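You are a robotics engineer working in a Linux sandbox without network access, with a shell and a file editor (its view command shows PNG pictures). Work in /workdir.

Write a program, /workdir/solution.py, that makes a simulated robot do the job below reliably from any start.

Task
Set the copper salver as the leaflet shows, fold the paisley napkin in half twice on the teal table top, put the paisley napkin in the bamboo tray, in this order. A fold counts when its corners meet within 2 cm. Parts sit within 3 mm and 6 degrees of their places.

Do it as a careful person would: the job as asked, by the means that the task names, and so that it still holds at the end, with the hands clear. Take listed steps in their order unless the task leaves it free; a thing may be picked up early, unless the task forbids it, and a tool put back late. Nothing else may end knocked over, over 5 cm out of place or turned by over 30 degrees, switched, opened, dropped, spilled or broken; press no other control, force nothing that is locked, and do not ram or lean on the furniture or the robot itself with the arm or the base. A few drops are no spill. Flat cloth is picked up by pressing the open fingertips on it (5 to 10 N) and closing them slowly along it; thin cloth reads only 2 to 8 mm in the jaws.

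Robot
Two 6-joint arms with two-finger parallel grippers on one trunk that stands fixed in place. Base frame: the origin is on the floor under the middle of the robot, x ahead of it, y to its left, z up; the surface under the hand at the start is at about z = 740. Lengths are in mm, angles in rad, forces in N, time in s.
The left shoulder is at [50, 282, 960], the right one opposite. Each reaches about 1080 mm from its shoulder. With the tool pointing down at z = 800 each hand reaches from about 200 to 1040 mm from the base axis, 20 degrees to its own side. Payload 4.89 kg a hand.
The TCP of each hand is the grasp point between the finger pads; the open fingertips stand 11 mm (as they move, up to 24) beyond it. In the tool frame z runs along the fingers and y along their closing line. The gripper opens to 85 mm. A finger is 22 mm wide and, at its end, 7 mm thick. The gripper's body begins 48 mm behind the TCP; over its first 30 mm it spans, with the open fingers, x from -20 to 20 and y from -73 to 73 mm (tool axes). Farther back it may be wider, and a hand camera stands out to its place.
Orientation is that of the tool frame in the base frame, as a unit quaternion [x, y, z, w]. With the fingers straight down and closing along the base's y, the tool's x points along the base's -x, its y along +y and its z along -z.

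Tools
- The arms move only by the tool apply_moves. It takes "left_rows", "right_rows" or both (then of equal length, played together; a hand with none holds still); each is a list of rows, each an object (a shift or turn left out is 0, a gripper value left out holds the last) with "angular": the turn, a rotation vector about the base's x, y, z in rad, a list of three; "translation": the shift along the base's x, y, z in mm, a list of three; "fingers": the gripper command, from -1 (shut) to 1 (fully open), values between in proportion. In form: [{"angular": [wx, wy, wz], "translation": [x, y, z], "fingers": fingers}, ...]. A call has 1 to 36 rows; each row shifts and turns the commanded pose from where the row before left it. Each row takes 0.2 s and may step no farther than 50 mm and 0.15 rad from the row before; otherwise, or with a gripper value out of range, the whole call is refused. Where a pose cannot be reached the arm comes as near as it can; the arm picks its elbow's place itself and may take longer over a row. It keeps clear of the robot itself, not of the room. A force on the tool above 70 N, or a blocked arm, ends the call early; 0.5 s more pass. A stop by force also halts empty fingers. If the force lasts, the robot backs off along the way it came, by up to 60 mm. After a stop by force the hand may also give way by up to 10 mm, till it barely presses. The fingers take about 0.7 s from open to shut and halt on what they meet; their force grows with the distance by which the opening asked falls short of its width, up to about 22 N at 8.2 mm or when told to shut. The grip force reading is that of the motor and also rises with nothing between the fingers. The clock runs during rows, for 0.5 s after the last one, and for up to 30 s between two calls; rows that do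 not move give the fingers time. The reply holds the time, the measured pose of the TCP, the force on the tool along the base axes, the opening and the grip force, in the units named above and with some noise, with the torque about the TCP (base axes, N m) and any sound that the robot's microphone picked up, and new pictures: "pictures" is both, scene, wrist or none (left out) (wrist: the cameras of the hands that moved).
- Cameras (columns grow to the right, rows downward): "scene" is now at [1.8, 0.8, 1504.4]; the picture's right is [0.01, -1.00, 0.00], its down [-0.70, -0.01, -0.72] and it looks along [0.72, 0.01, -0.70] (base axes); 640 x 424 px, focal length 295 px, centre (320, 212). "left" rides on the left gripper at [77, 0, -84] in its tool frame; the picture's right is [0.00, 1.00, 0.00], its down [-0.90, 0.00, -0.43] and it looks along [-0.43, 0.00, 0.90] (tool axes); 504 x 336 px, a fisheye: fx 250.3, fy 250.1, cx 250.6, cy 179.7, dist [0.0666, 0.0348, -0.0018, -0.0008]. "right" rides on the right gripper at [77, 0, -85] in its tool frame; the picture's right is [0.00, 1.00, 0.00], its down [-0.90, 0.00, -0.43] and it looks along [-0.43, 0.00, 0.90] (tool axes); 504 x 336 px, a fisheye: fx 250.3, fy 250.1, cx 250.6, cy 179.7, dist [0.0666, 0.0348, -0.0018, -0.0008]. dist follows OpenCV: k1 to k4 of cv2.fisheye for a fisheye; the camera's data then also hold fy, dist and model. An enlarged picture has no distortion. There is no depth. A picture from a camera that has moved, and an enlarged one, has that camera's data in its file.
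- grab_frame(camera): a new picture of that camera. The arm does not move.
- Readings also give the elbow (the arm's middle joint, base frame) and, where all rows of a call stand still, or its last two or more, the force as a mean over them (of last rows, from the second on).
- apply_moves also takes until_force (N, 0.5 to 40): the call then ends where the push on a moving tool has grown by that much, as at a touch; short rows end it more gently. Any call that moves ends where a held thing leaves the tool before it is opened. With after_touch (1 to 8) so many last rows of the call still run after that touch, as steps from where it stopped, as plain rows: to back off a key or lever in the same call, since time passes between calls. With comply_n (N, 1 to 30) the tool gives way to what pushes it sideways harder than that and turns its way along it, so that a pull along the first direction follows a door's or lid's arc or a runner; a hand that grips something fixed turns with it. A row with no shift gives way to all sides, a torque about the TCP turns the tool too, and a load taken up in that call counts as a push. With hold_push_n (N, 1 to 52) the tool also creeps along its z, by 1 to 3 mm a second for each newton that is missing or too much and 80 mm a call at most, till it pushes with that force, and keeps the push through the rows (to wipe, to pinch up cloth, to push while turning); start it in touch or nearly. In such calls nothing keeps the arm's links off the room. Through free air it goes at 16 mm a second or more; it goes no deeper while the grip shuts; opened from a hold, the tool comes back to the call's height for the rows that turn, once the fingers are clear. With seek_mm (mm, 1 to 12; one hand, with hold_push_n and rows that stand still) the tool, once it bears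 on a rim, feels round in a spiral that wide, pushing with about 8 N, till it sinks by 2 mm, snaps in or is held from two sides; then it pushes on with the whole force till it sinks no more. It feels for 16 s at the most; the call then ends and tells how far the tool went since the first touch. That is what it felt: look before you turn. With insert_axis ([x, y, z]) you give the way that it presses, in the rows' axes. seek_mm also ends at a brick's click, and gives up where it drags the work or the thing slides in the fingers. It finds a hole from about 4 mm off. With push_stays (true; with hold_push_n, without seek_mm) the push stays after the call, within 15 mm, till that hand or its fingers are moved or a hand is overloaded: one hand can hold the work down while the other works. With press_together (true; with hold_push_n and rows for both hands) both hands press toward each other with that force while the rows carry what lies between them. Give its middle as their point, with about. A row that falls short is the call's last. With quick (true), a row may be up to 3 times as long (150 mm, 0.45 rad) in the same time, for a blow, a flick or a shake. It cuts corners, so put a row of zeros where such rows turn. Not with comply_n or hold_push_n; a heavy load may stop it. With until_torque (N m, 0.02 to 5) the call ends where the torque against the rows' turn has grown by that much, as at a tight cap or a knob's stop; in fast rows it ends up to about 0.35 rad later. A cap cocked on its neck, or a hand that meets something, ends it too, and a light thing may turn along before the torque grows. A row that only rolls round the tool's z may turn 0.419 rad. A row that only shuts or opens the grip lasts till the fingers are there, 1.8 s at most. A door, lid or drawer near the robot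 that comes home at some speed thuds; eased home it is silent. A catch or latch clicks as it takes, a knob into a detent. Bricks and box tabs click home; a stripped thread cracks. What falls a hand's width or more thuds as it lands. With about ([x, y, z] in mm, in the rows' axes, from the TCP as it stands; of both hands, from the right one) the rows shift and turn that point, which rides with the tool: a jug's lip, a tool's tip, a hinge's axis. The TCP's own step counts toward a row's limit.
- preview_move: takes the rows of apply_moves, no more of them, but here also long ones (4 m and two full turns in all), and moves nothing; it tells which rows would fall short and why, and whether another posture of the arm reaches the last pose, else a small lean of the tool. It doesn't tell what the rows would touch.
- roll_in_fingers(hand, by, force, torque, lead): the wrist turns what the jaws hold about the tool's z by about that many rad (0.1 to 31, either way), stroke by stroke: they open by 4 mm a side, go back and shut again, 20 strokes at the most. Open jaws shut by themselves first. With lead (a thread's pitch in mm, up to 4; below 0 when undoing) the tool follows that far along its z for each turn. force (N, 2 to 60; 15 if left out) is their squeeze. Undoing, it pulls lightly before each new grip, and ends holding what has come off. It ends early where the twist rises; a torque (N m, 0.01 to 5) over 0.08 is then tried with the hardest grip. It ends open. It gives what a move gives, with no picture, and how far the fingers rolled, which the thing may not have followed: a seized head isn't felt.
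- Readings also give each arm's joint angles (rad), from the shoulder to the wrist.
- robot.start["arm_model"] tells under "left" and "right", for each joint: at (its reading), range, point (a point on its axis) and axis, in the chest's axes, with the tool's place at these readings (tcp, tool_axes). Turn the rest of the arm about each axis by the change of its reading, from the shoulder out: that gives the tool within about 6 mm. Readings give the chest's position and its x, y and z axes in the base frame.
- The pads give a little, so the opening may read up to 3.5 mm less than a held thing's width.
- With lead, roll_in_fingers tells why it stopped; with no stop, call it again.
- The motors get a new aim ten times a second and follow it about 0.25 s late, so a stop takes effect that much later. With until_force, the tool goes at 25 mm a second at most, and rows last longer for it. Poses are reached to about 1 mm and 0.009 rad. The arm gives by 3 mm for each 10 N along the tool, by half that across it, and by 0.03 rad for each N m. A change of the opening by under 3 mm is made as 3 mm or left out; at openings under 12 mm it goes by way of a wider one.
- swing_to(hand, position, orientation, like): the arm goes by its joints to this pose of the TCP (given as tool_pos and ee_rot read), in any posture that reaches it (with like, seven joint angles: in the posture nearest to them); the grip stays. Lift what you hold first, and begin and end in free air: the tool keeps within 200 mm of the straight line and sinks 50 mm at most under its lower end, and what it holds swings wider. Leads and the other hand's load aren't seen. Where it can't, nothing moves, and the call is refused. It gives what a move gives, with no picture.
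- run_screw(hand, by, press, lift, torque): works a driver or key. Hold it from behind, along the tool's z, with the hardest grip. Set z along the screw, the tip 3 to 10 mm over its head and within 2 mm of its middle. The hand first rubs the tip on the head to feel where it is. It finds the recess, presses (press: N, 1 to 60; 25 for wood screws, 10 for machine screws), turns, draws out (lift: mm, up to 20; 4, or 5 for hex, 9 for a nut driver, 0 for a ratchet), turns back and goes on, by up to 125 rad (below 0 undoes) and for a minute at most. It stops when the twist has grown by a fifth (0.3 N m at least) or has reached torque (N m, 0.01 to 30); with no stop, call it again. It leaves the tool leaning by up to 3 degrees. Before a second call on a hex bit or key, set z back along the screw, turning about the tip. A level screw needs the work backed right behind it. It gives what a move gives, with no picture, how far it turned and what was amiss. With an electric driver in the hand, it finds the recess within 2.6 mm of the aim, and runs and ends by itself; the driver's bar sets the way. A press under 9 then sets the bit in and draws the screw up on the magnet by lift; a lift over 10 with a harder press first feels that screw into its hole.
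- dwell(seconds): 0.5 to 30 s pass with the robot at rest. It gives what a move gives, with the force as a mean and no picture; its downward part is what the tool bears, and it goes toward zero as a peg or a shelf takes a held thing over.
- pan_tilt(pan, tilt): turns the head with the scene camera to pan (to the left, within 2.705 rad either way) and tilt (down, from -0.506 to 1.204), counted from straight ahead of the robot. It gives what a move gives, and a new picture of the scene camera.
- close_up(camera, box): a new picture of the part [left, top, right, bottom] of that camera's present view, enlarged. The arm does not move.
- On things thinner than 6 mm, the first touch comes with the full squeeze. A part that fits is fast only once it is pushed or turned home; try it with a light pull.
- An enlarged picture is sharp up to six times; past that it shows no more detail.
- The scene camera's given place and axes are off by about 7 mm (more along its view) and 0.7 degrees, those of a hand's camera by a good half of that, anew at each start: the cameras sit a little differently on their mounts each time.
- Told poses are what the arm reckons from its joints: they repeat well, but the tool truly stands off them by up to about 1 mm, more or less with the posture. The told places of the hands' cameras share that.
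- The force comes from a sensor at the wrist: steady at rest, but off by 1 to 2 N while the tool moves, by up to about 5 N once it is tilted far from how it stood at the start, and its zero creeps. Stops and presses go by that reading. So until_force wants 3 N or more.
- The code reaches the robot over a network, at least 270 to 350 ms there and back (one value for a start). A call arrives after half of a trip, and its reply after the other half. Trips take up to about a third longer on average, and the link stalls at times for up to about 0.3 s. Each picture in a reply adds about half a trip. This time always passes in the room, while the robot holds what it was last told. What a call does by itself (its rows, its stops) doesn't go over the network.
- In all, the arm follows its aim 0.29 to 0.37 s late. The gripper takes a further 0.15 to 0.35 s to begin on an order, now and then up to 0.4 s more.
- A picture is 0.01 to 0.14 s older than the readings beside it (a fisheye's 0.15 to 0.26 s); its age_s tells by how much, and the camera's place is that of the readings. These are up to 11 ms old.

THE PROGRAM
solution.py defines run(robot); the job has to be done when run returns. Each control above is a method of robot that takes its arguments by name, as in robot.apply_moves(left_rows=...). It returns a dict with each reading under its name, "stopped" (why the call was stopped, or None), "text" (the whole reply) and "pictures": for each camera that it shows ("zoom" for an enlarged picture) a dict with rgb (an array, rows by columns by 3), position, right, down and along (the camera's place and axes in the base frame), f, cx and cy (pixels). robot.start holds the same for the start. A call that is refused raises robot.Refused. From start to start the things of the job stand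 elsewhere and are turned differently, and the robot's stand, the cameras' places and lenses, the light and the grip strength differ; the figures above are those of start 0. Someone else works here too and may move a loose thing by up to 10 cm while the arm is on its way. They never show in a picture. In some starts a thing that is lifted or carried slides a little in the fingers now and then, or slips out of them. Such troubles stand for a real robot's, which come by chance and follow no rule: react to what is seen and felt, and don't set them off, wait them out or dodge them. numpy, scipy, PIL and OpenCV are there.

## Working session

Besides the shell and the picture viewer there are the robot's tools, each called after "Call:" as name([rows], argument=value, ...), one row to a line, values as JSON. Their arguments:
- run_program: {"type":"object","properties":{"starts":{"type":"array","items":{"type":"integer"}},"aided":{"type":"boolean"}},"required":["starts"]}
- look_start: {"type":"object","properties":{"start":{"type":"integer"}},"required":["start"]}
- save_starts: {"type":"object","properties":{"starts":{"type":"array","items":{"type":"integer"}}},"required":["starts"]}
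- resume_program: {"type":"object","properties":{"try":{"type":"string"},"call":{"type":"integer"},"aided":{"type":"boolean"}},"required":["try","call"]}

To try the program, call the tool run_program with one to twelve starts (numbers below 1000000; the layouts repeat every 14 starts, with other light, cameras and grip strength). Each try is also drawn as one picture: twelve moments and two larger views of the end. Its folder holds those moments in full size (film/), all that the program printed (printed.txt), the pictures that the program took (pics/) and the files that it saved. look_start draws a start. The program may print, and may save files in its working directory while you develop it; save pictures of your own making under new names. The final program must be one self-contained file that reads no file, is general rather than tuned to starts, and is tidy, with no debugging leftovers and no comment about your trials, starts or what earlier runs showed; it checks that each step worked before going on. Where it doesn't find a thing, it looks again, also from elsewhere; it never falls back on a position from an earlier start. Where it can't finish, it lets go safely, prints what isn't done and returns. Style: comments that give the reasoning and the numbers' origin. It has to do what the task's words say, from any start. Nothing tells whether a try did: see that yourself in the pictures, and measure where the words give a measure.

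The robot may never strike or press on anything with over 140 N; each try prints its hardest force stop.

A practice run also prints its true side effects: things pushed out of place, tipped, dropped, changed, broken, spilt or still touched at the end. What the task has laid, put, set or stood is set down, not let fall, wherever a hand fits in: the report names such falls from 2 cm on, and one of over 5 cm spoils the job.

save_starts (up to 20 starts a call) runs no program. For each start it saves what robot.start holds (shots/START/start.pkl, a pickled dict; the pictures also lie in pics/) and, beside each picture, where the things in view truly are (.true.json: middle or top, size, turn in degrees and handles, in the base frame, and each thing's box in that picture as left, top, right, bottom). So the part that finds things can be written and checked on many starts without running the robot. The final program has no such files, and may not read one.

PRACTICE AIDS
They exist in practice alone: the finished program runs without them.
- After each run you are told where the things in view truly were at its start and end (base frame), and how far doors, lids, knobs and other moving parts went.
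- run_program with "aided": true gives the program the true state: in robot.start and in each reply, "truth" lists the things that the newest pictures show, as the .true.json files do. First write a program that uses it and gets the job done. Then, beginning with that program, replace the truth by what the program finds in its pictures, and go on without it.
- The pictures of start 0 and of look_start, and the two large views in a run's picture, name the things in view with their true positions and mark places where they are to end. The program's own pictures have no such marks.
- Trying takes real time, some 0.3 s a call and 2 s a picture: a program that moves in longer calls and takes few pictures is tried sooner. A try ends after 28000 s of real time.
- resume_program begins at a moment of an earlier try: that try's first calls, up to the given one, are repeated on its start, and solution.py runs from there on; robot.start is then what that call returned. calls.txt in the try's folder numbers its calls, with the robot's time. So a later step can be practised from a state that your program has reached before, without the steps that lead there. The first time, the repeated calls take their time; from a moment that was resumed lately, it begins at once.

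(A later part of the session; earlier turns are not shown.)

```bash
cd /workdir; ls runs/058_start142 runs/058_start142/pics | head -80; cat dev/pm.py
```

```text
runs/058_start142:
calls.txt
film
film.png
pics
printed.txt
solution.py

runs/058_start142/pics:
000_left.json
000_left.png
000_right.json
000_right.png
000_scene.json
000_scene.png
002_scene.json
002_scene.png
005_left.json
005_left.png
007_left.json
007_left.png
009_left.json
009_left.png
012_left.json
012_left.png
014_left.json
014_left.png
017_left.json
017_left.png
019_left.json
019_left.png
022_left.json
022_left.png
025_left.json
025_left.png
027_left.json
027_left.png
030_left.json
030_left.png
032_left.json
032_left.png
035_left.json
035_left.png
038_zoom.json
038_zoom.png
040_zoom.json
040_zoom.png
044_zoom.json
044_zoom.png
049_left.json
049_left.png
050_zoom.json
050_zoom.png
059_left.json
059_left.png
061_zoom.json
061_zoom.png
063_left.json
063_left.png
066_left.json
066_left.png
068_left.json
068_left.png
071_left.json
071_left.png
074_zoom.json
074_zoom.png
076_zoom.json
076_zoom.png
080_zoom.json
080_zoom.png
085_left.json
085_left.png
086_zoom.json
086_zoom.png
095_left.json
095_left.png
096_zoom.json
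096_zoom.png
098_left.json
# usage: pm.py cols width run/pic ... -> m0.png (montage of saved pictures)
import sys,cv2,numpy as np,glob
cols,w=int(sys.argv[1]),int(sys.argv[2]); ims=[]
for a in sys.argv[3:]:
    r,n=a.split(':')
    for k in n.split(','):
        f=glob.glob('/workdir/runs/%s/pics/%03d_*.png'%(r,int(k)))[0]; im=cv2.imread(f)
        im=cv2.resize(im,(w,int(w*im.shape[0]/im.shape[1])),interpolation=cv2.INTER_AREA)
        cv2.putText(im,r[-2:]+':'+k,(4,16),0,0.55,(0,0,255),2); ims.append(im)
h=max(i.shape[0] for i in ims); ims=[np.pad(i,((0,h-i.shape[0]),(0,0),(0,0))) for i in ims]; ims+=[ims[0]*0]*(-len(ims)%cols)
cv2.imwrite('/workdir/m0.png',np.vstack([np.hstack(ims[i:i+cols]) for i in range(0,len(ims),cols)]))
```

View /workdir/runs/058_start142/film.png

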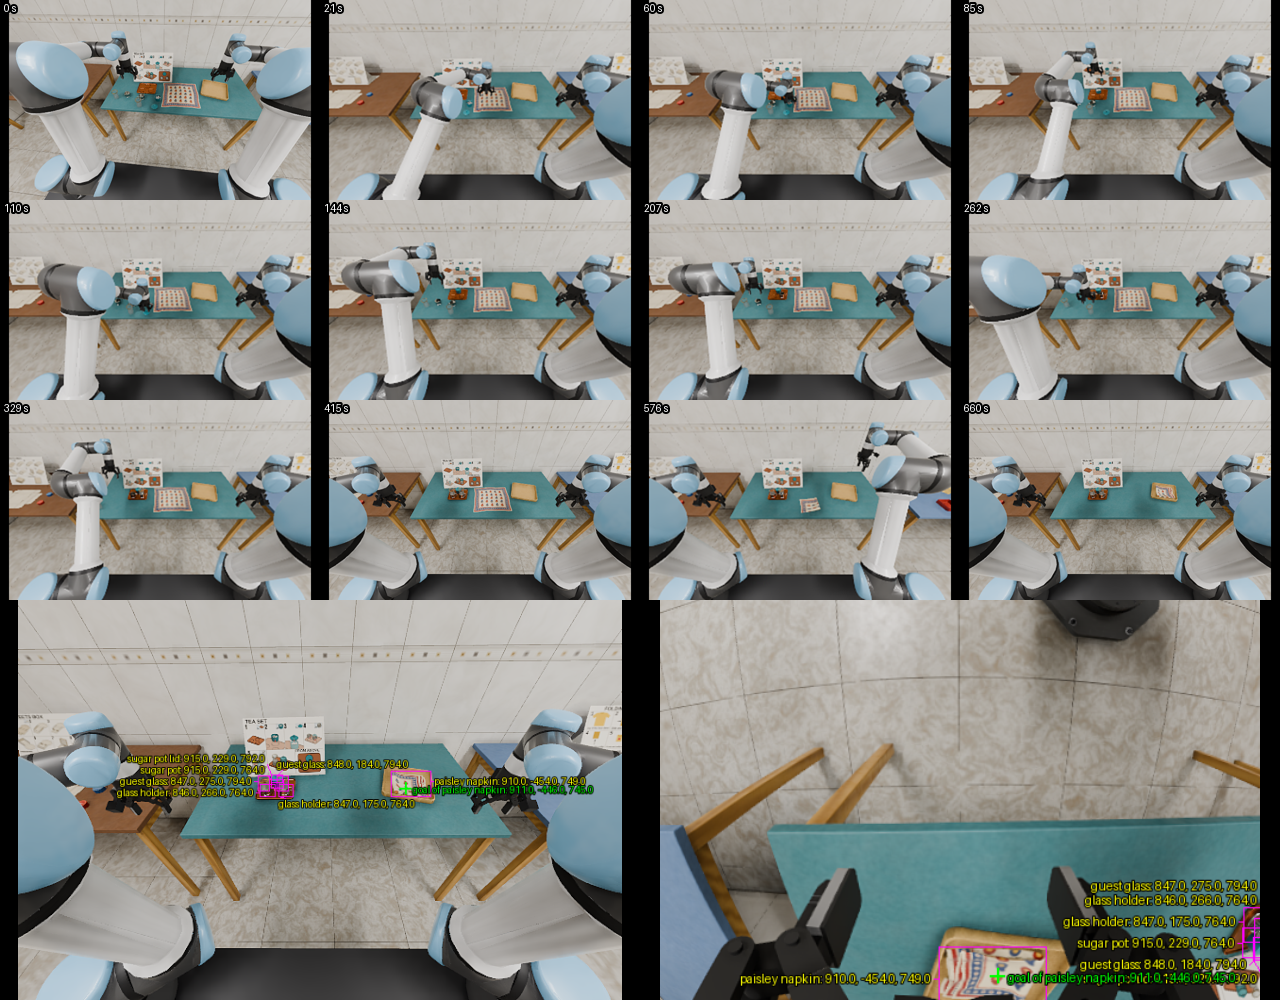

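```bash
cd /workdir && for s in 142 134 133 132 126; do echo $s $(ls runs/058_start$s/pics | grep png | grep -E "zoom|right" | tail -22 | sed 's/_zoom.png//; s/_right.png/r/' | tr '\n' ' '); done; tail -130 runs/058_start142/calls.txt | cut -c1-130 | awk 'NR%1==0' | head -140
```

```text
142 271r 273r 275r 278r 280r 282r 284r 286 293 300 301 306 313 319 326 327 332 335r 342 349 360 362r
134 239r 241r 244r 246r 248r 250r 252r 254 261 268 269 274 281 288 295 296 301 303r 311 318 329 331r
133 344r 346r 348r 350r 352r 355r 357r 359 365 372 373 378 385 391 398 399 404 406r 414 420 431 433r
132 241r 243r 246r 248r 250r 252r 254 261 268 269 274 281 288 294 301 302 307 310r 317 324 335 337r
126 392r 394r 396r 398r 400r 402r 404r 407 413 419 420 426 432 439 445 446 452 454r 461 468 478 480r
188 339.5 s close_up
189 341.6 s apply_moves
190 341.9 s close_up
191 344.2 s apply_moves
192 344.5 s close_up
193 359.4 s apply_moves
194 359.8 s grab_frame
195 360.4 s close_up
196 362.4 s apply_moves
197 362.7 s grab_frame
198 363.4 s close_up
199 365.4 s apply_moves
200 365.8 s grab_frame
201 366.4 s close_up
202 370.8 s apply_moves
203 371.1 s close_up
204 373.0 s apply_moves
205 373.2 s close_up
206 374.9 s apply_moves
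207 377.9 s apply_moves
208 378.2 s close_up
209 380.6 s apply_moves
210 382.1 s apply_moves
211 388.4 s apply_moves
212 388.7 s grab_frame
213 389.3 s close_up
214 391.6 s apply_moves
215 394.1 s apply_moves
216 401.1 s apply_moves
217 403.2 s apply_moves
218 405.2 s apply_moves
219 407.7 s apply_moves
220 408.0 s grab_frame
221 408.8 s close_up
222 413.4 s apply_moves
223 414.6 s pan_tilt
224 419.0 s apply_moves
225 419.4 s grab_frame
226 421.3 s apply_moves
227 421.6 s grab_frame
228 423.5 s apply_moves
229 423.8 s grab_frame
230 425.7 s apply_moves
231 426.0 s grab_frame
232 428.0 s apply_moves
233 428.3 s grab_frame
234 430.6 s apply_moves
235 430.9 s grab_frame
236 434.2 s apply_moves
237 434.4 s grab_frame
238 437.5 s apply_moves
239 437.8 s grab_frame
240 441.6 s apply_moves
241 441.9 s grab_frame
242 446.5 s apply_moves
243 446.8 s grab_frame
244 449.2 s apply_moves
245 449.6 s grab_frame
246 453.3 s apply_moves
247 453.6 s close_up
248 459.6 s apply_moves
249 461.5 s apply_moves
250 465.3 s apply_moves
251 467.4 s apply_moves
252 471.8 s apply_moves
253 472.1 s close_up
254 477.5 s apply_moves
255 479.5 s apply_moves
256 481.6 s apply_moves
257 484.5 s apply_moves
258 488.9 s apply_moves
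259 489.2 s close_up
260 489.7 s close_up
261 494.2 s apply_moves
262 496.3 s apply_moves
263 499.5 s apply_moves
264 504.0 s apply_moves
265 504.4 s close_up
266 510.2 s apply_moves
267 512.2 s apply_moves
268 518.1 s apply_moves
269 520.2 s apply_moves
270 523.4 s apply_moves
271 523.7 s close_up
272 528.5 s apply_moves
273 530.5 s apply_moves
274 532.8 s apply_moves
275 534.9 s apply_moves
276 539.3 s apply_moves
277 539.6 s close_up
278 544.8 s apply_moves
279 546.7 s apply_moves
280 548.8 s apply_moves
281 551.8 s apply_moves
282 556.1 s apply_moves
283 556.4 s close_up
284 556.8 s close_up
285 561.3 s apply_moves
286 563.5 s apply_moves
287 566.6 s apply_moves
288 571.3 s apply_moves
289 571.6 s close_up
290 575.9 s apply_moves
291 576.2 s grab_frame
292 583.2 s apply_moves
293 585.2 s apply_moves
294 593.3 s apply_moves
295 596.2 s apply_moves
296 598.3 s apply_moves
297 600.7 s apply_moves
298 601.0 s close_up
299 605.8 s apply_moves
300 607.7 s apply_moves
301 610.0 s apply_moves
302 612.2 s apply_moves
303 616.6 s apply_moves
304 616.9 s close_up
305 624.6 s apply_moves
306 626.5 s apply_moves
307 628.7 s apply_moves
308 631.4 s apply_moves
309 639.5 s apply_moves
310 642.9 s apply_moves
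311 645.0 s apply_moves
312 648.1 s apply_moves
313 652.5 s apply_moves
314 652.7 s close_up
315 655.1 s apply_moves
316 655.5 s grab_frame
317 659.7 s apply_moves
```

```bash
cd /workdir && python3 dev/pm.py 3 520 058_start142:306,313,319,332,342,349,360 058_start134:301,329
```

```text
(no output)
```

View /workdir/m0.png

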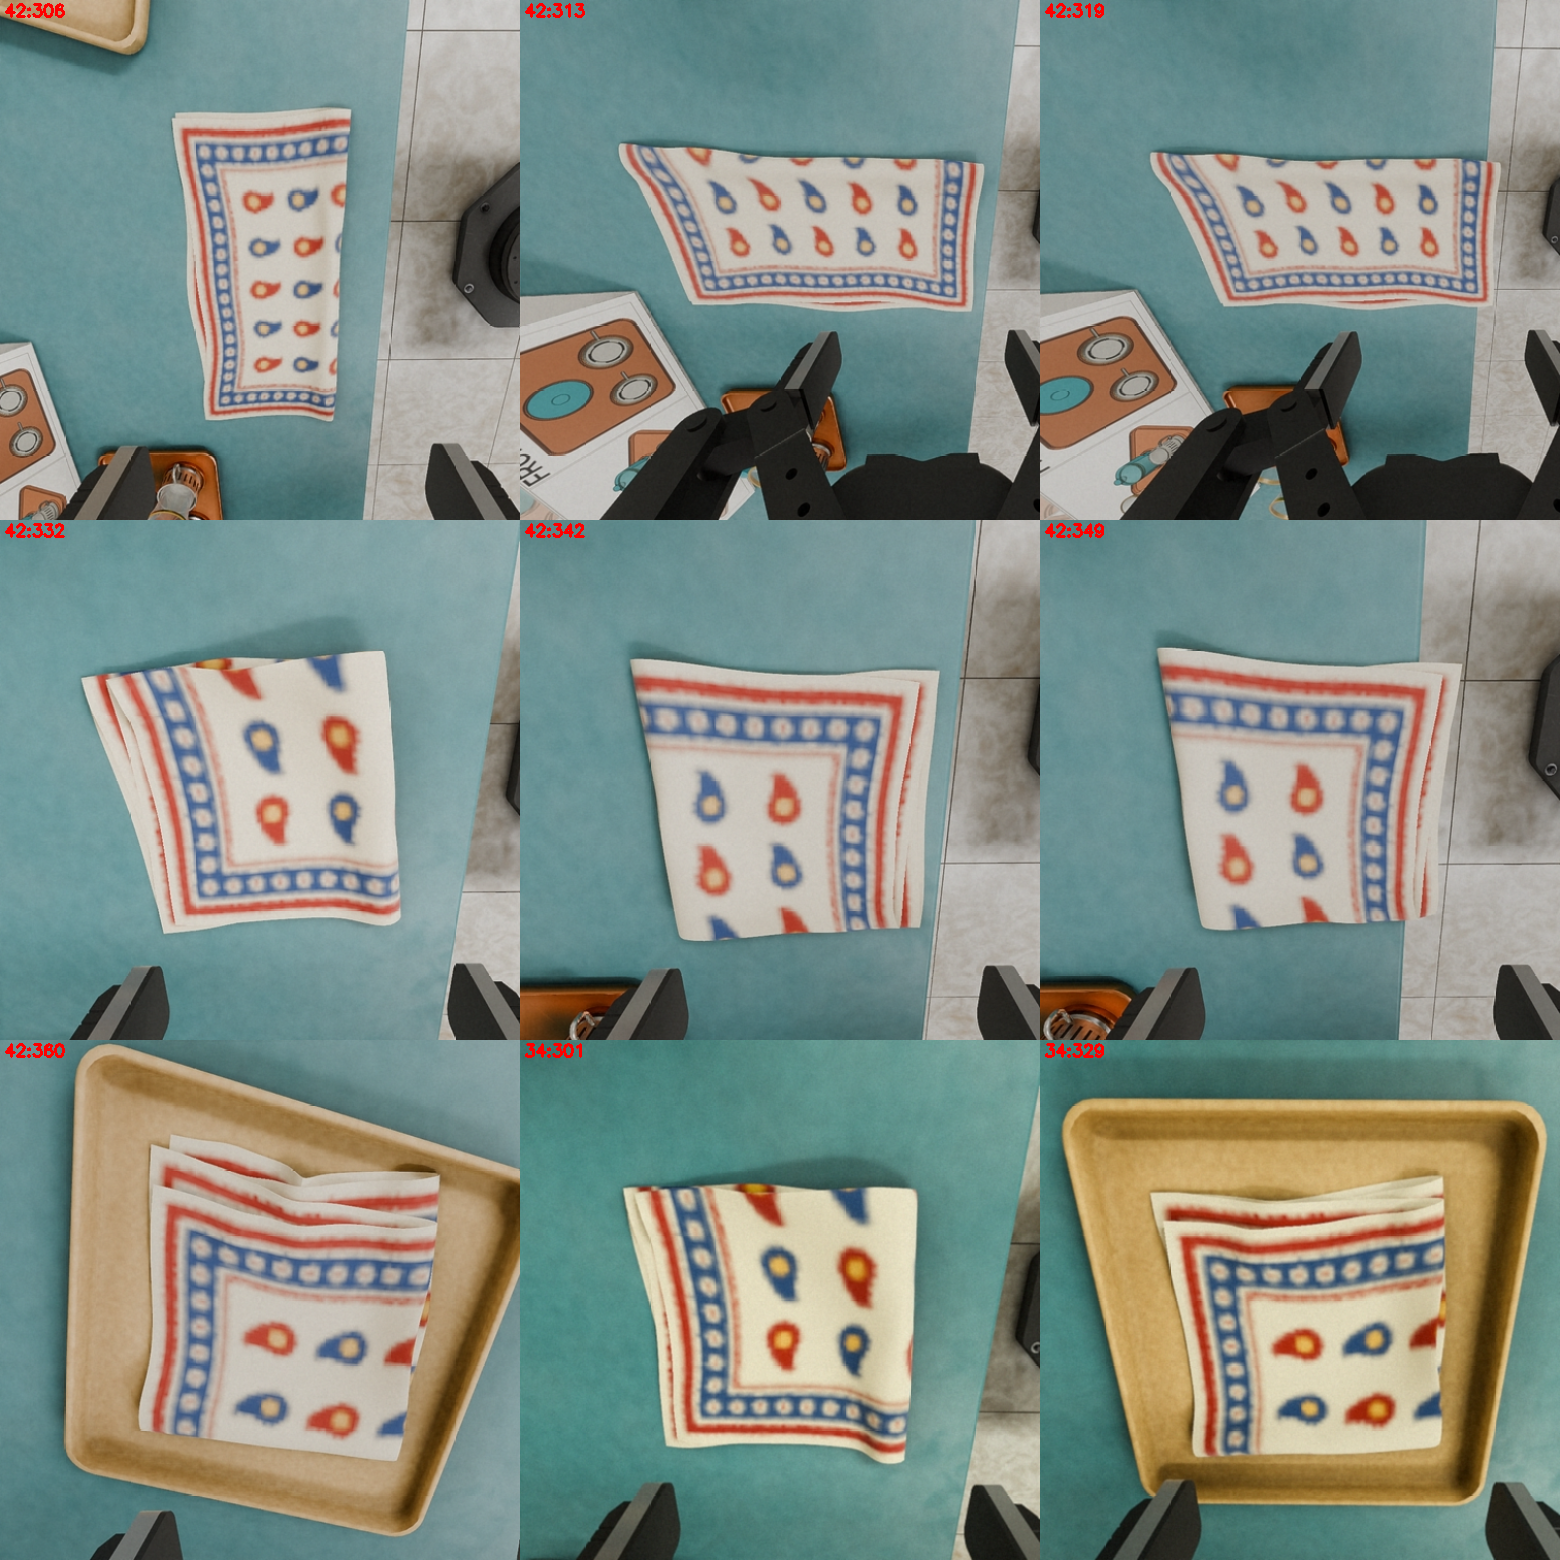

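```bash
cd /workdir && ls dev runs | tr '\n' ' ' | sed 's/_start[0-9]*//g' | tr ' ' '\n' | uniq -c | tr '\n' ' '; echo; cat dev/dbg.py dev/x4.py dev/x4run.py dev/x8.py; cat runs/049_start94/printed.txt | cut -c1-220
```

```text
      1 dev:       1 bed.py       1 bedcfg.py       1 best0.npy       1 best1.npy       1 best10.npy       1 best11.npy       1 best12.npy       1 best13.npy       1 best2.npy       1 best3.npy       1 best4.npy       1 best5.npy       1 best6.npy       1 best7.npy       1 best8.npy       1 best9.npy       1 cl.py       1 clh.py       1 dbg.py       1 ds.py       1 e1.py       1 e2.py       1 e3.py       1 e4.py       1 e5.py       1 e6.py       1 err0.npy       1 err1.npy       1 err10.npy       1 err11.npy       1 err12.npy       1 err13.npy       1 err2.npy       1 err3.npy       1 err4.npy       1 err5.npy       1 err6.npy       1 err7.npy       1 err8.npy       1 err9.npy       1 f1.py       1 f2.py       1 full.py       1 fz.sh       1 g1.py       1 g10.py       1 g11.py       1 g12.py       1 g13.py       1 g14.py       1 g15.py       1 g16.py       1 g2.py       1 g3.py       1 g4.py       1 g5.py       1 g6.py       1 g7.py       1 g8.py       1 g9.py       1 geo.py       1 h1.py       1 h2.py       1 h3.py       1 h3b.py       1 h4.py       1 lay.py       1 lib0.py       1 mk.sh       1 mont.py       1 multi.py       1 p1.py       1 pm.py       1 rp.py       1 show.py       1 solution_058.py       1 src_032       1 src_042       1 src_052       1 src_054       1 src_058       1 sum.py       1 t1.py       1 tray2.pkl       1 traycases.pkl       1 v.py       1 var.py       1 x1.py       1 x2.py       1 x3.py       1 x4.py       1 x4run.py       1 x5.py       1 x5run.py       1 x6.py       1 x7.py       1 x8.py       1 x9.py       1 xh.py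       1        1 runs:       1 002       1 003       1 004       1 005       1 006       1 007       1 008       6 009      12 010       1 011       4 012       6 013       2 014       2 015      12 016       2 017       2 018       2 019      12 020       2 021       2 022       4 023       4 024       4 025       6 026       7 027       8 028       8 029       8 030       8 031       7 032       1 033       1 034       1 035       1 036       8 037       8 038       8 039       7 040       6 041      12 042       8 043       8 044       1 045       1 046       1 047       1 048      12 049       1 050       1 051      12 052       8 053      12 054       8 055       6 056       6 057      12 058 


# ===== development wrapper (not part of the final program)
import pickle, sys, time, traceback
LOG=[]; TXT=[]; TRUTH={}
def D(*a): TXT.append(' '.join(np.array2string(np.asarray(x,float),precision=2,suppress_small=True) if isinstance(x,(np.ndarray,float)) else str(x) for x in a))
_print=print
def print(*a): _print(*a); D('PRINT',*a)
class Spy:
    def __init__(s,r): s.r=r; s.start=r.start; s.Refused=r.Refused; s.n=0; s.state=r.start
    def __getattr__(s,name):
        def call(**k):
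            r=getattr(s.r,name)(**k); s.n+=1
            if 'left_tool_pos' in r: s.state=r
            if r.get('truth'): TRUTH['t']=r['truth']
            st=[f.name for f in traceback.extract_stack()[:-1] if f.name not in('<lambda>','call','look','look_closely','<module>','run','_run','run_path','_run_code','_run_module_code','_run_module_as_main')]
            if r.get('stopped') and 'until_force' not in k: D(s.n,'STOP',r['stopped'][:90],'/'.join(st))
            for c,p in r['pictures'].items():
                cam=k.get('camera',c); rig=TRUTH.get('rig')
                LOG.append(dict(tag='%d %s'%(s.n,'/'.join(st[-2:])),n=s.n,cam=cam,pic=p,err=None if rig is None or cam=='scene' else rig.error[cam],gains=None if rig is None or cam=='scene' else rig.gains[cam],truth=r.get('truth'),state={a:b for a,b in s.state.items() if a not in('pictures','text','arm_model','truth')}))
            TRUTH['n']=s.n
            return r
        return call
_NM={'sugar pot':POT,'sugar pot lid':LID,'glass holder':HOLDER,'guest glass':GLASS}
def true_part(part):
    best=None
    for t in TRUTH.get('t') or []:
        if _NM.get(t['name']) is part.kind:
            p=np.array(t['centre'])+[0,0,part.kind.rim-part.kind.top/2]; a=np.radians(t['yaw'])
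            if part.kind is HOLDER: p[:2]-=9.3*heading(a)
            if best is None or length(p-part.place)<length(best[0]-part.place): best=(p,a,t['tilt'])
    return best
def spy_fit(name):
    f=globals()[name]
    def g(*a,**k):
        t0=time.process_time(); sc,o=f(*a,**k); who=sys._getframe(1).f_code.co_name
        if isinstance(o,Salver):
            t=[t for t in TRUTH.get('t') or [] if t['name']=='copper salver']
            D(TRUTH['n'],name,who,sc,o.middle,float(np.degrees(o.yaw)),*(['ERR',o.middle-t[0]['centre'][:2]] if t else []))
        else:
            t=true_part(o); D(TRUTH['n'],name,who,o.kind.name,sc,o.place,'tilt',float(np.degrees(o.tilt)),*(['ERR',o.place-t[0],t[2]] if t else []),'cpu %.1f'%(time.process_time()-t0))
        return sc,o
    globals()[name]=g
for _n in('fit_standing','fit_leaning','fit_held','fit_salver'): spy_fit(_n)
def spy_method(cls,name,after):
    f=getattr(cls,name)
    def g(self,*a,**k):
        r=f(self,*a,**k); after(self,r,*a); return r
    g.__name__=name; setattr(cls,name,g)
spy_method(Rig,'__init__',lambda s,r,*a:TRUTH.update(rig=s))
spy_method(Rig,'calibrate',lambda s,r,h,*a:D('calib',h,s.error[h]*[1,1,1,1e3,1e3,1e3],s.gains[h]))
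spy_method(TeaSet,'survey',lambda s,r,*a:D(TRUTH['n'],'survey',*[x for p in s.loose for x in (p.kind.name,p.place[:2],None if p.handle is None else int(np.degrees(bearing(p.handle))))]))
spy_method(TeaSet,'plan_grip',lambda s,r,*a:D(TRUTH['n'],'grip',*[np.array([bearing(-R[:,0]),np.arccos(min(1,-R[2,2]))]) for R in r]))
spy_method(TeaSet,'plan_carry',lambda s,r,p,*a:D(TRUTH['n'],'carry',*[int(q[2]-p.kind.grip-TABLE) for q,_ in r[::3]]))
spy_method(TeaSet,'align',lambda s,r,p,g,n:D(TRUTH['n'],'aligned',p.foot-g.foot,n))
spy_method(TeaSet,'lower',lambda s,r,p,g,*a:D(TRUTH['n'],'lower',r,p.foot-g.foot,bool(s.rig.now['stopped'])))
_run=run
def run(robot):
    try: _run(Spy(robot))
    except Exception as e: D(traceback.format_exc()); _print('CRASH',repr(e)[:100],traceback.extract_tb(e.__traceback__)[-1].name)
    finally:
        pickle.dump(LOG,open('log.pkl','wb')); open('dbg.txt','w').write('\n'.join(TXT)+'\n')

STARTS={545.4:0,626.3:1,693.0:2,544.4:3,674.4:4,684.9:5,595.9:6,395.5:7,631.7:8,720.2:9,683.9:10,652.7:11,576.5:12,512.9:13}
def I(x): return str(np.round(x).astype(int).tolist()).replace(' ','')
def tnap():
    for t in TRUTH.get('t') or []:
        if t['name']=='paisley napkin': return t
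def _meas(s,r,*a):
    t=tnap(); o=[s.brink,0]
    D(TRUTH['n'],'seen',I(s.corners-o),*(['T',I(np.array(t['own_corners'])[:,:2]-o),'top',int(t['top_z']-740)] if t else []))
    if sys._getframe(2).f_code.co_name=='fold': D('   top',*[I(outermost(s.band,w)+BORDER*w-o) for w in (level_turn(facing(s.corners))@[1,k] for k in (1,-1))])
    if t and t['lies_open']<.7 and sys._getframe(3).f_code.co_name!='slide_to_brink':
        C=np.array(t['own_corners']); D('   d03',I((C[0]-C[3])[:2]),'d12',I((C[1]-C[2])[:2]),*(['d32',I((C[3]-C[2])[:2]),'MAX %.0f'%max(length(a-c) for a in C for c in C)] if t['lies_open']<.4 else []))
spy_method(Napkin,'measure',_meas)
def _far(s,r,h,e,z):
    t=tnap(); o=[s.brink,0]
    D(TRUTH['n'],'far',h[0],I(r-o),'exp',I(r-e),*(['T',I(np.array(t['own_corners'])[:,:2]-o)] if t and h=='right' else []),s.rig.width(h))
spy_method(Napkin,'far_corner',_far)
spy_method(Napkin,'measure_brink',lambda s,r:D('brink',s.brink))
def _tray(s,r):
    t=[t for t in TRUTH.get('t') or [] if t['name']=='guest basket']
    D('tray',I(s.tray.mean(0)),*(['err',I(s.tray.mean(0)-t[0]['top'][:2]),int((np.degrees(facing(s.tray))-t[0]['yaw']+45)%90-45)] if t else []))
spy_method(Napkin,'measure_tray',_tray)
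spy_method(Napkin,'take_edge',lambda s,r,*a:D(TRUTH['n'],'scoop',[s.rig.width(h) for h in r]))
def hide(rig):
    rig.robot.pan_tilt(pan=2.5,tilt=-0.4)
    rig.move({h:[(at(rig.place(h),max(950,rig.place(h)[2])),None),(np.array([250,650*SIDE[h],950]),pointing_down(SIDE[h]*1.5))] for h in SIDE},step=45,strict=False)
def _run(robot):
    rig=Rig(robot)
    try:
        table,salver,napkin,tray=get_ready(rig,'right')
        rig.park(); rig.calibrate('left',napkin+[-75,70])
        N=Napkin(rig,table,salver,napkin,tray); N.fold_once(); N.fold_again(); N.lay_in_tray()
    except Trouble as t: print('TROUBLE',t)
    hide(rig)
spy_method(TeaSet,'examine',lambda s,r,k,g:D(TRUTH['n'],'examine',k.name,I(g),None if r is None else (I(r.place),int(np.degrees(r.tilt)))))
def _cc(s,r,i,*u):
    o=level_turn(facing(s.corners))@CORNERS[i]; top=outermost(s.band,o)+BORDER*o; D('   check',i,I(top-u[0]) if u else '',I(top-s.corners[i]))
spy_method(Napkin,'check_corner',_cc)
```

```bash
cd /workdir && cat runs/052_start106/dbg.txt 2>/dev/null | tail -5; ls runs | grep -E "^05[12]"; grep -A60 "^brink" runs/049_start96/dbg.txt | cut -c1-200; cat dev/var.py; cat dev/x7.py; cat dev/sum.py; cat dev/bed.py dev/bedcfg.py
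```

```text
275 scoop [3.6]
281 seen [[203,-549],[369,-541],[373,-369],[187,-378]]
tray [872,-464]
   check 1 [-1,9] [-1,9]
PRINT Done: the salver is set and the napkin lies folded twice in the tray.
051_start103
052_start106
052_start107
052_start108
052_start109
052_start110
052_start111
052_start113
052_start114
052_start115
052_start116
052_start117
052_start119
brink 588.5
tray [831,-526] err [0,-4] -1
43 seen [[86,8],[95,-333],[436,-334],[427,-5]] T [[86,9],[94,-334],[436,-332],[428,11]] top 2
49 seen [[-24,26],[-25,-314],[316,-322],[317,19]] T [[-22,28],[-22,-315],[318,-323],[318,21]] top 2
53 scoop [1.5, 1.5]
55 far l [210,19] exp [-1,0] 1.5
56 far r [206,-322] exp [-4,0] T [[14,27],[14,-314],[210,-323],[210,21]] 1.5
61 seen [[47,28],[39,-323],[207,-321],[213,21]] T [[214,21],[202,-321],[208,-323],[210,21]] top 18
   top [211,17] [201,-317]
   d03 [5,0] d12 [-6,2]
67 seen [[19,-54],[13,-219],[361,-241],[357,-76]] T [[18,-54],[356,-81],[358,-74],[18,-59]] top 18
   d03 [0,5] d12 [-2,-7]
73 seen [[-19,-42],[-17,-208],[332,-208],[320,-43]] T [[-22,-42],[320,-47],[322,-40],[-22,-47]] top 18
77 scoop [2.1, 2.1]
79 far l [215,-35] exp [1,8] 2.1
80 far r [219,-199] exp [-7,8] T [[14,-39],[212,-37],[214,-32],[14,-45]] 2.1
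85 seen [[50,-19],[66,-198],[226,-199],[225,-30]] T [[226,-29],[212,-37],[214,-32],[216,-33]] top 33
   top [216,-34] [223,-219]
   d03 [10,4] d12 [-3,-5] d32 [2,-1] MAX 17
tray [831,-526] err [0,-4] -1
94 seen [[14,44],[10,-128],[185,-134],[180,43]] T [[6,-128],[20,-121],[18,-126],[16,-125]] top 31
   d03 [-11,-3] d12 [3,5] d32 [-1,1] MAX 17
100 seen [[-24,38],[-26,-130],[149,-139],[142,39]] T [[-30,-134],[-16,-127],[-18,-132],[-20,-131]] top 31
104 scoop [3.9]
110 seen [[137,-577],[294,-635],[361,-470],[194,-414]] T [[294,-636],[288,-626],[290,-629],[296,-622]] top 40
   d03 [-2,-14] d12 [-1,3] d32 [7,7] MAX 14
tray [831,-526] err [0,-4] -1
OPENING=50
_A=dict(OPENING=30,DROP=(22,0,42))
_B=dict(OPENING=30,DROP=(14,0,47))
_C=dict(OPENING=50,DROP=(26,0,38))
_D=dict(OPENING=30,DROP=(18,-0.3,50))
VAR={n:(_A,_B,_C,_D)[n%4] for n in range(14)}
def _let_go(self,hands):
    rig=self.rig; o=np.array([self.brink,0,740]); fold=len(hands)==2
    if not fold:
        rig.look(CLOTH); C=np.array(tnap()['own_corners']); D('   held MAX %.0f'%max(length(a-c) for a in C for c in C), I(rig.place(CLOTH)))
    rig.jaws(hands,50 if fold else OPENING)
    if not fold: rig.look(CLOTH)
    self.rise(hands,70)
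Napkin.let_go=_let_go

# resume test-bed: carry of the folded napkin (042_start88 call 271)
IMS=[]
def resumed(robot,err,gains):
    rig=Rig.__new__(Rig); rig.robot=robot; rig.now=robot.dwell(seconds=0.5)
    rig.error={h:np.array(err[h])*[1,1,1,1e-3,1e-3,1e-3] for h in SIDE}; rig.gains={h:np.array(gains[h]) for h in SIDE}
    rig.mount={h:(robot.grab_frame(camera=h)['pictures'][h],rig.place(h),rig.rotation(h)) for h in SIDE}
    TRUTH['rig']=rig; TRUTH['scene']=View(robot.grab_frame(camera='scene')['pictures']['scene'])
    return rig
def tell(rig,tag):
    R=rig.rotation(CLOTH); tip=rig.place(CLOTH)+25*R[:,2]
    u,v=np.clip(TRUTH['scene'].pixel(at(tip+[20,50,0],770)),[55,45],[585,379]).astype(int).tolist()
    im=rig.robot.close_up(camera='scene',box=[u-54,v-42,u+54,v+42])['pictures']['zoom']['rgb'][...,::-1].copy()
    im=cv2.resize(im,(360,280),interpolation=cv2.INTER_AREA); cv2.putText(im,str(len(IMS)),(4,16),0,.55,(0,0,255),2); IMS.append(im)
    t=tnap(); C=np.array(t['own_corners'])
    _print(len(IMS)-1,tag,'w %.1f'%rig.width(CLOTH),'tip',I(tip),'tray',[I(np.array(t['top'][:2])) for t in TRUTH['t'] if t['name']=='guest basket'],'MAX %.0f'%max(length(a-c) for a in C for c in C))
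def save(cols=4):
    ims=IMS+[IMS[0]*0]*(-len(IMS)%cols)
    cv2.imwrite('seq.png',np.vstack([np.hstack(ims[i:i+cols]) for i in range(0,len(ims),cols)]))
def _run(robot):
    rig=resumed(robot,CFG['err'],CFG['gains']); o=[CFG['brink'],0]
    N=Napkin(rig,Table(CFG['brink'],600),Salver(np.array([878.,330]),0),np.zeros(2),np.array(CFG['tray'],float))
    N.measure_tray()
    N.measure(np.array(CFG['seen'])+o)
    f=Rig.move
    def g(self,ways,**k):
        who=sys._getframe(1).f_code.co_name
        if who!='carry': return f(self,ways,**k)
        for i,p in enumerate(ways[CLOTH]):
            if i in SPLIT:
                a=self.legs(CLOTH,[p])
                for one in np.linspace(*a,4)[1:3]: f(self,{CLOTH:[(one[:3],turn(one[3:6])@pointing_down(one[6]))]},**k); tell(self,'mid')
            f(self,{CLOTH:[p]},**k)
            if i: tell(self,'leg%d'%i)
    Rig.move=g
    y=N.corners[:,1].mean()+SHIFT
    try:
        N.measure(N.attempt([CLOTH], heading(facing(N.tray) - np.pi / 2), lambda: N.carry(y)))
        tell(rig,'end')
    finally: save()
    hide(rig)
SPLIT=(2,3); SHIFT=0
# usage: sum.py RUNNO : one line of cloth numbers per start + troubles
import sys,glob,re
for d in sorted(glob.glob('/workdir/runs/%03d_start*'%int(sys.argv[1])),key=lambda d:int(d.split('start')[1])):
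    T=open(d+'/dbg.txt').read().split('\n')
    k=[re.sub(r'^\d+ ','',l.strip()) for l in T if re.search('d03|scoop',l)]
    print(d.split('start')[1],' | '.join(k[:2]+k[3:5]+k[6:]))
    for l in T:
        if re.search('STOP|Error',l): print('     ',l[:150])
# usage: bed.py RUN CALL -> dev/bedcfg.py for x7.py
import sys,re
T=open('/workdir/runs/%s/dbg.txt'%sys.argv[1]).read(); n=int(sys.argv[2])
v=lambda s:[float(x) for x in s.split()]
cal={m[1]:(v(m[2]),v(m[3])) for m in re.finditer(r'calib (\w+) \[([^]]*)\] \[([^]]*)\]',T)}
br=float(re.search(r'brink ([\d.]+)',T)[1]); tray=eval(re.search(r'tray (\S+)',T)[1])
seen=[eval(m[2]) for m in re.finditer(r'(\d+) seen (\S+)',T) if int(m[1])<=n][-1]
open('/workdir/dev/bedcfg.py','w').write('CFG=%r\n'%dict(err={h:c[0] for h,c in cal.items()},gains={h:c[1] for h,c in cal.items()},brink=br,tray=tray,seen=seen))
CFG={'err': {'right': [-4.25, -1.78, 3.96, -3.07, -7.65, -3.19], 'left': [4.7, -1.65, 3.68, -2.51, 1.19, -3.37]}, 'gains': {'right': [1.01, 1.0, 1.01], 'left': [1.03, 1.0, 1.0]}, 'brink': 589.5, 'tray': [783, -421], 'seen': [[-21, -78], [-27, -243], [149, -251], [144, -68]]}
SHIFT=115
```

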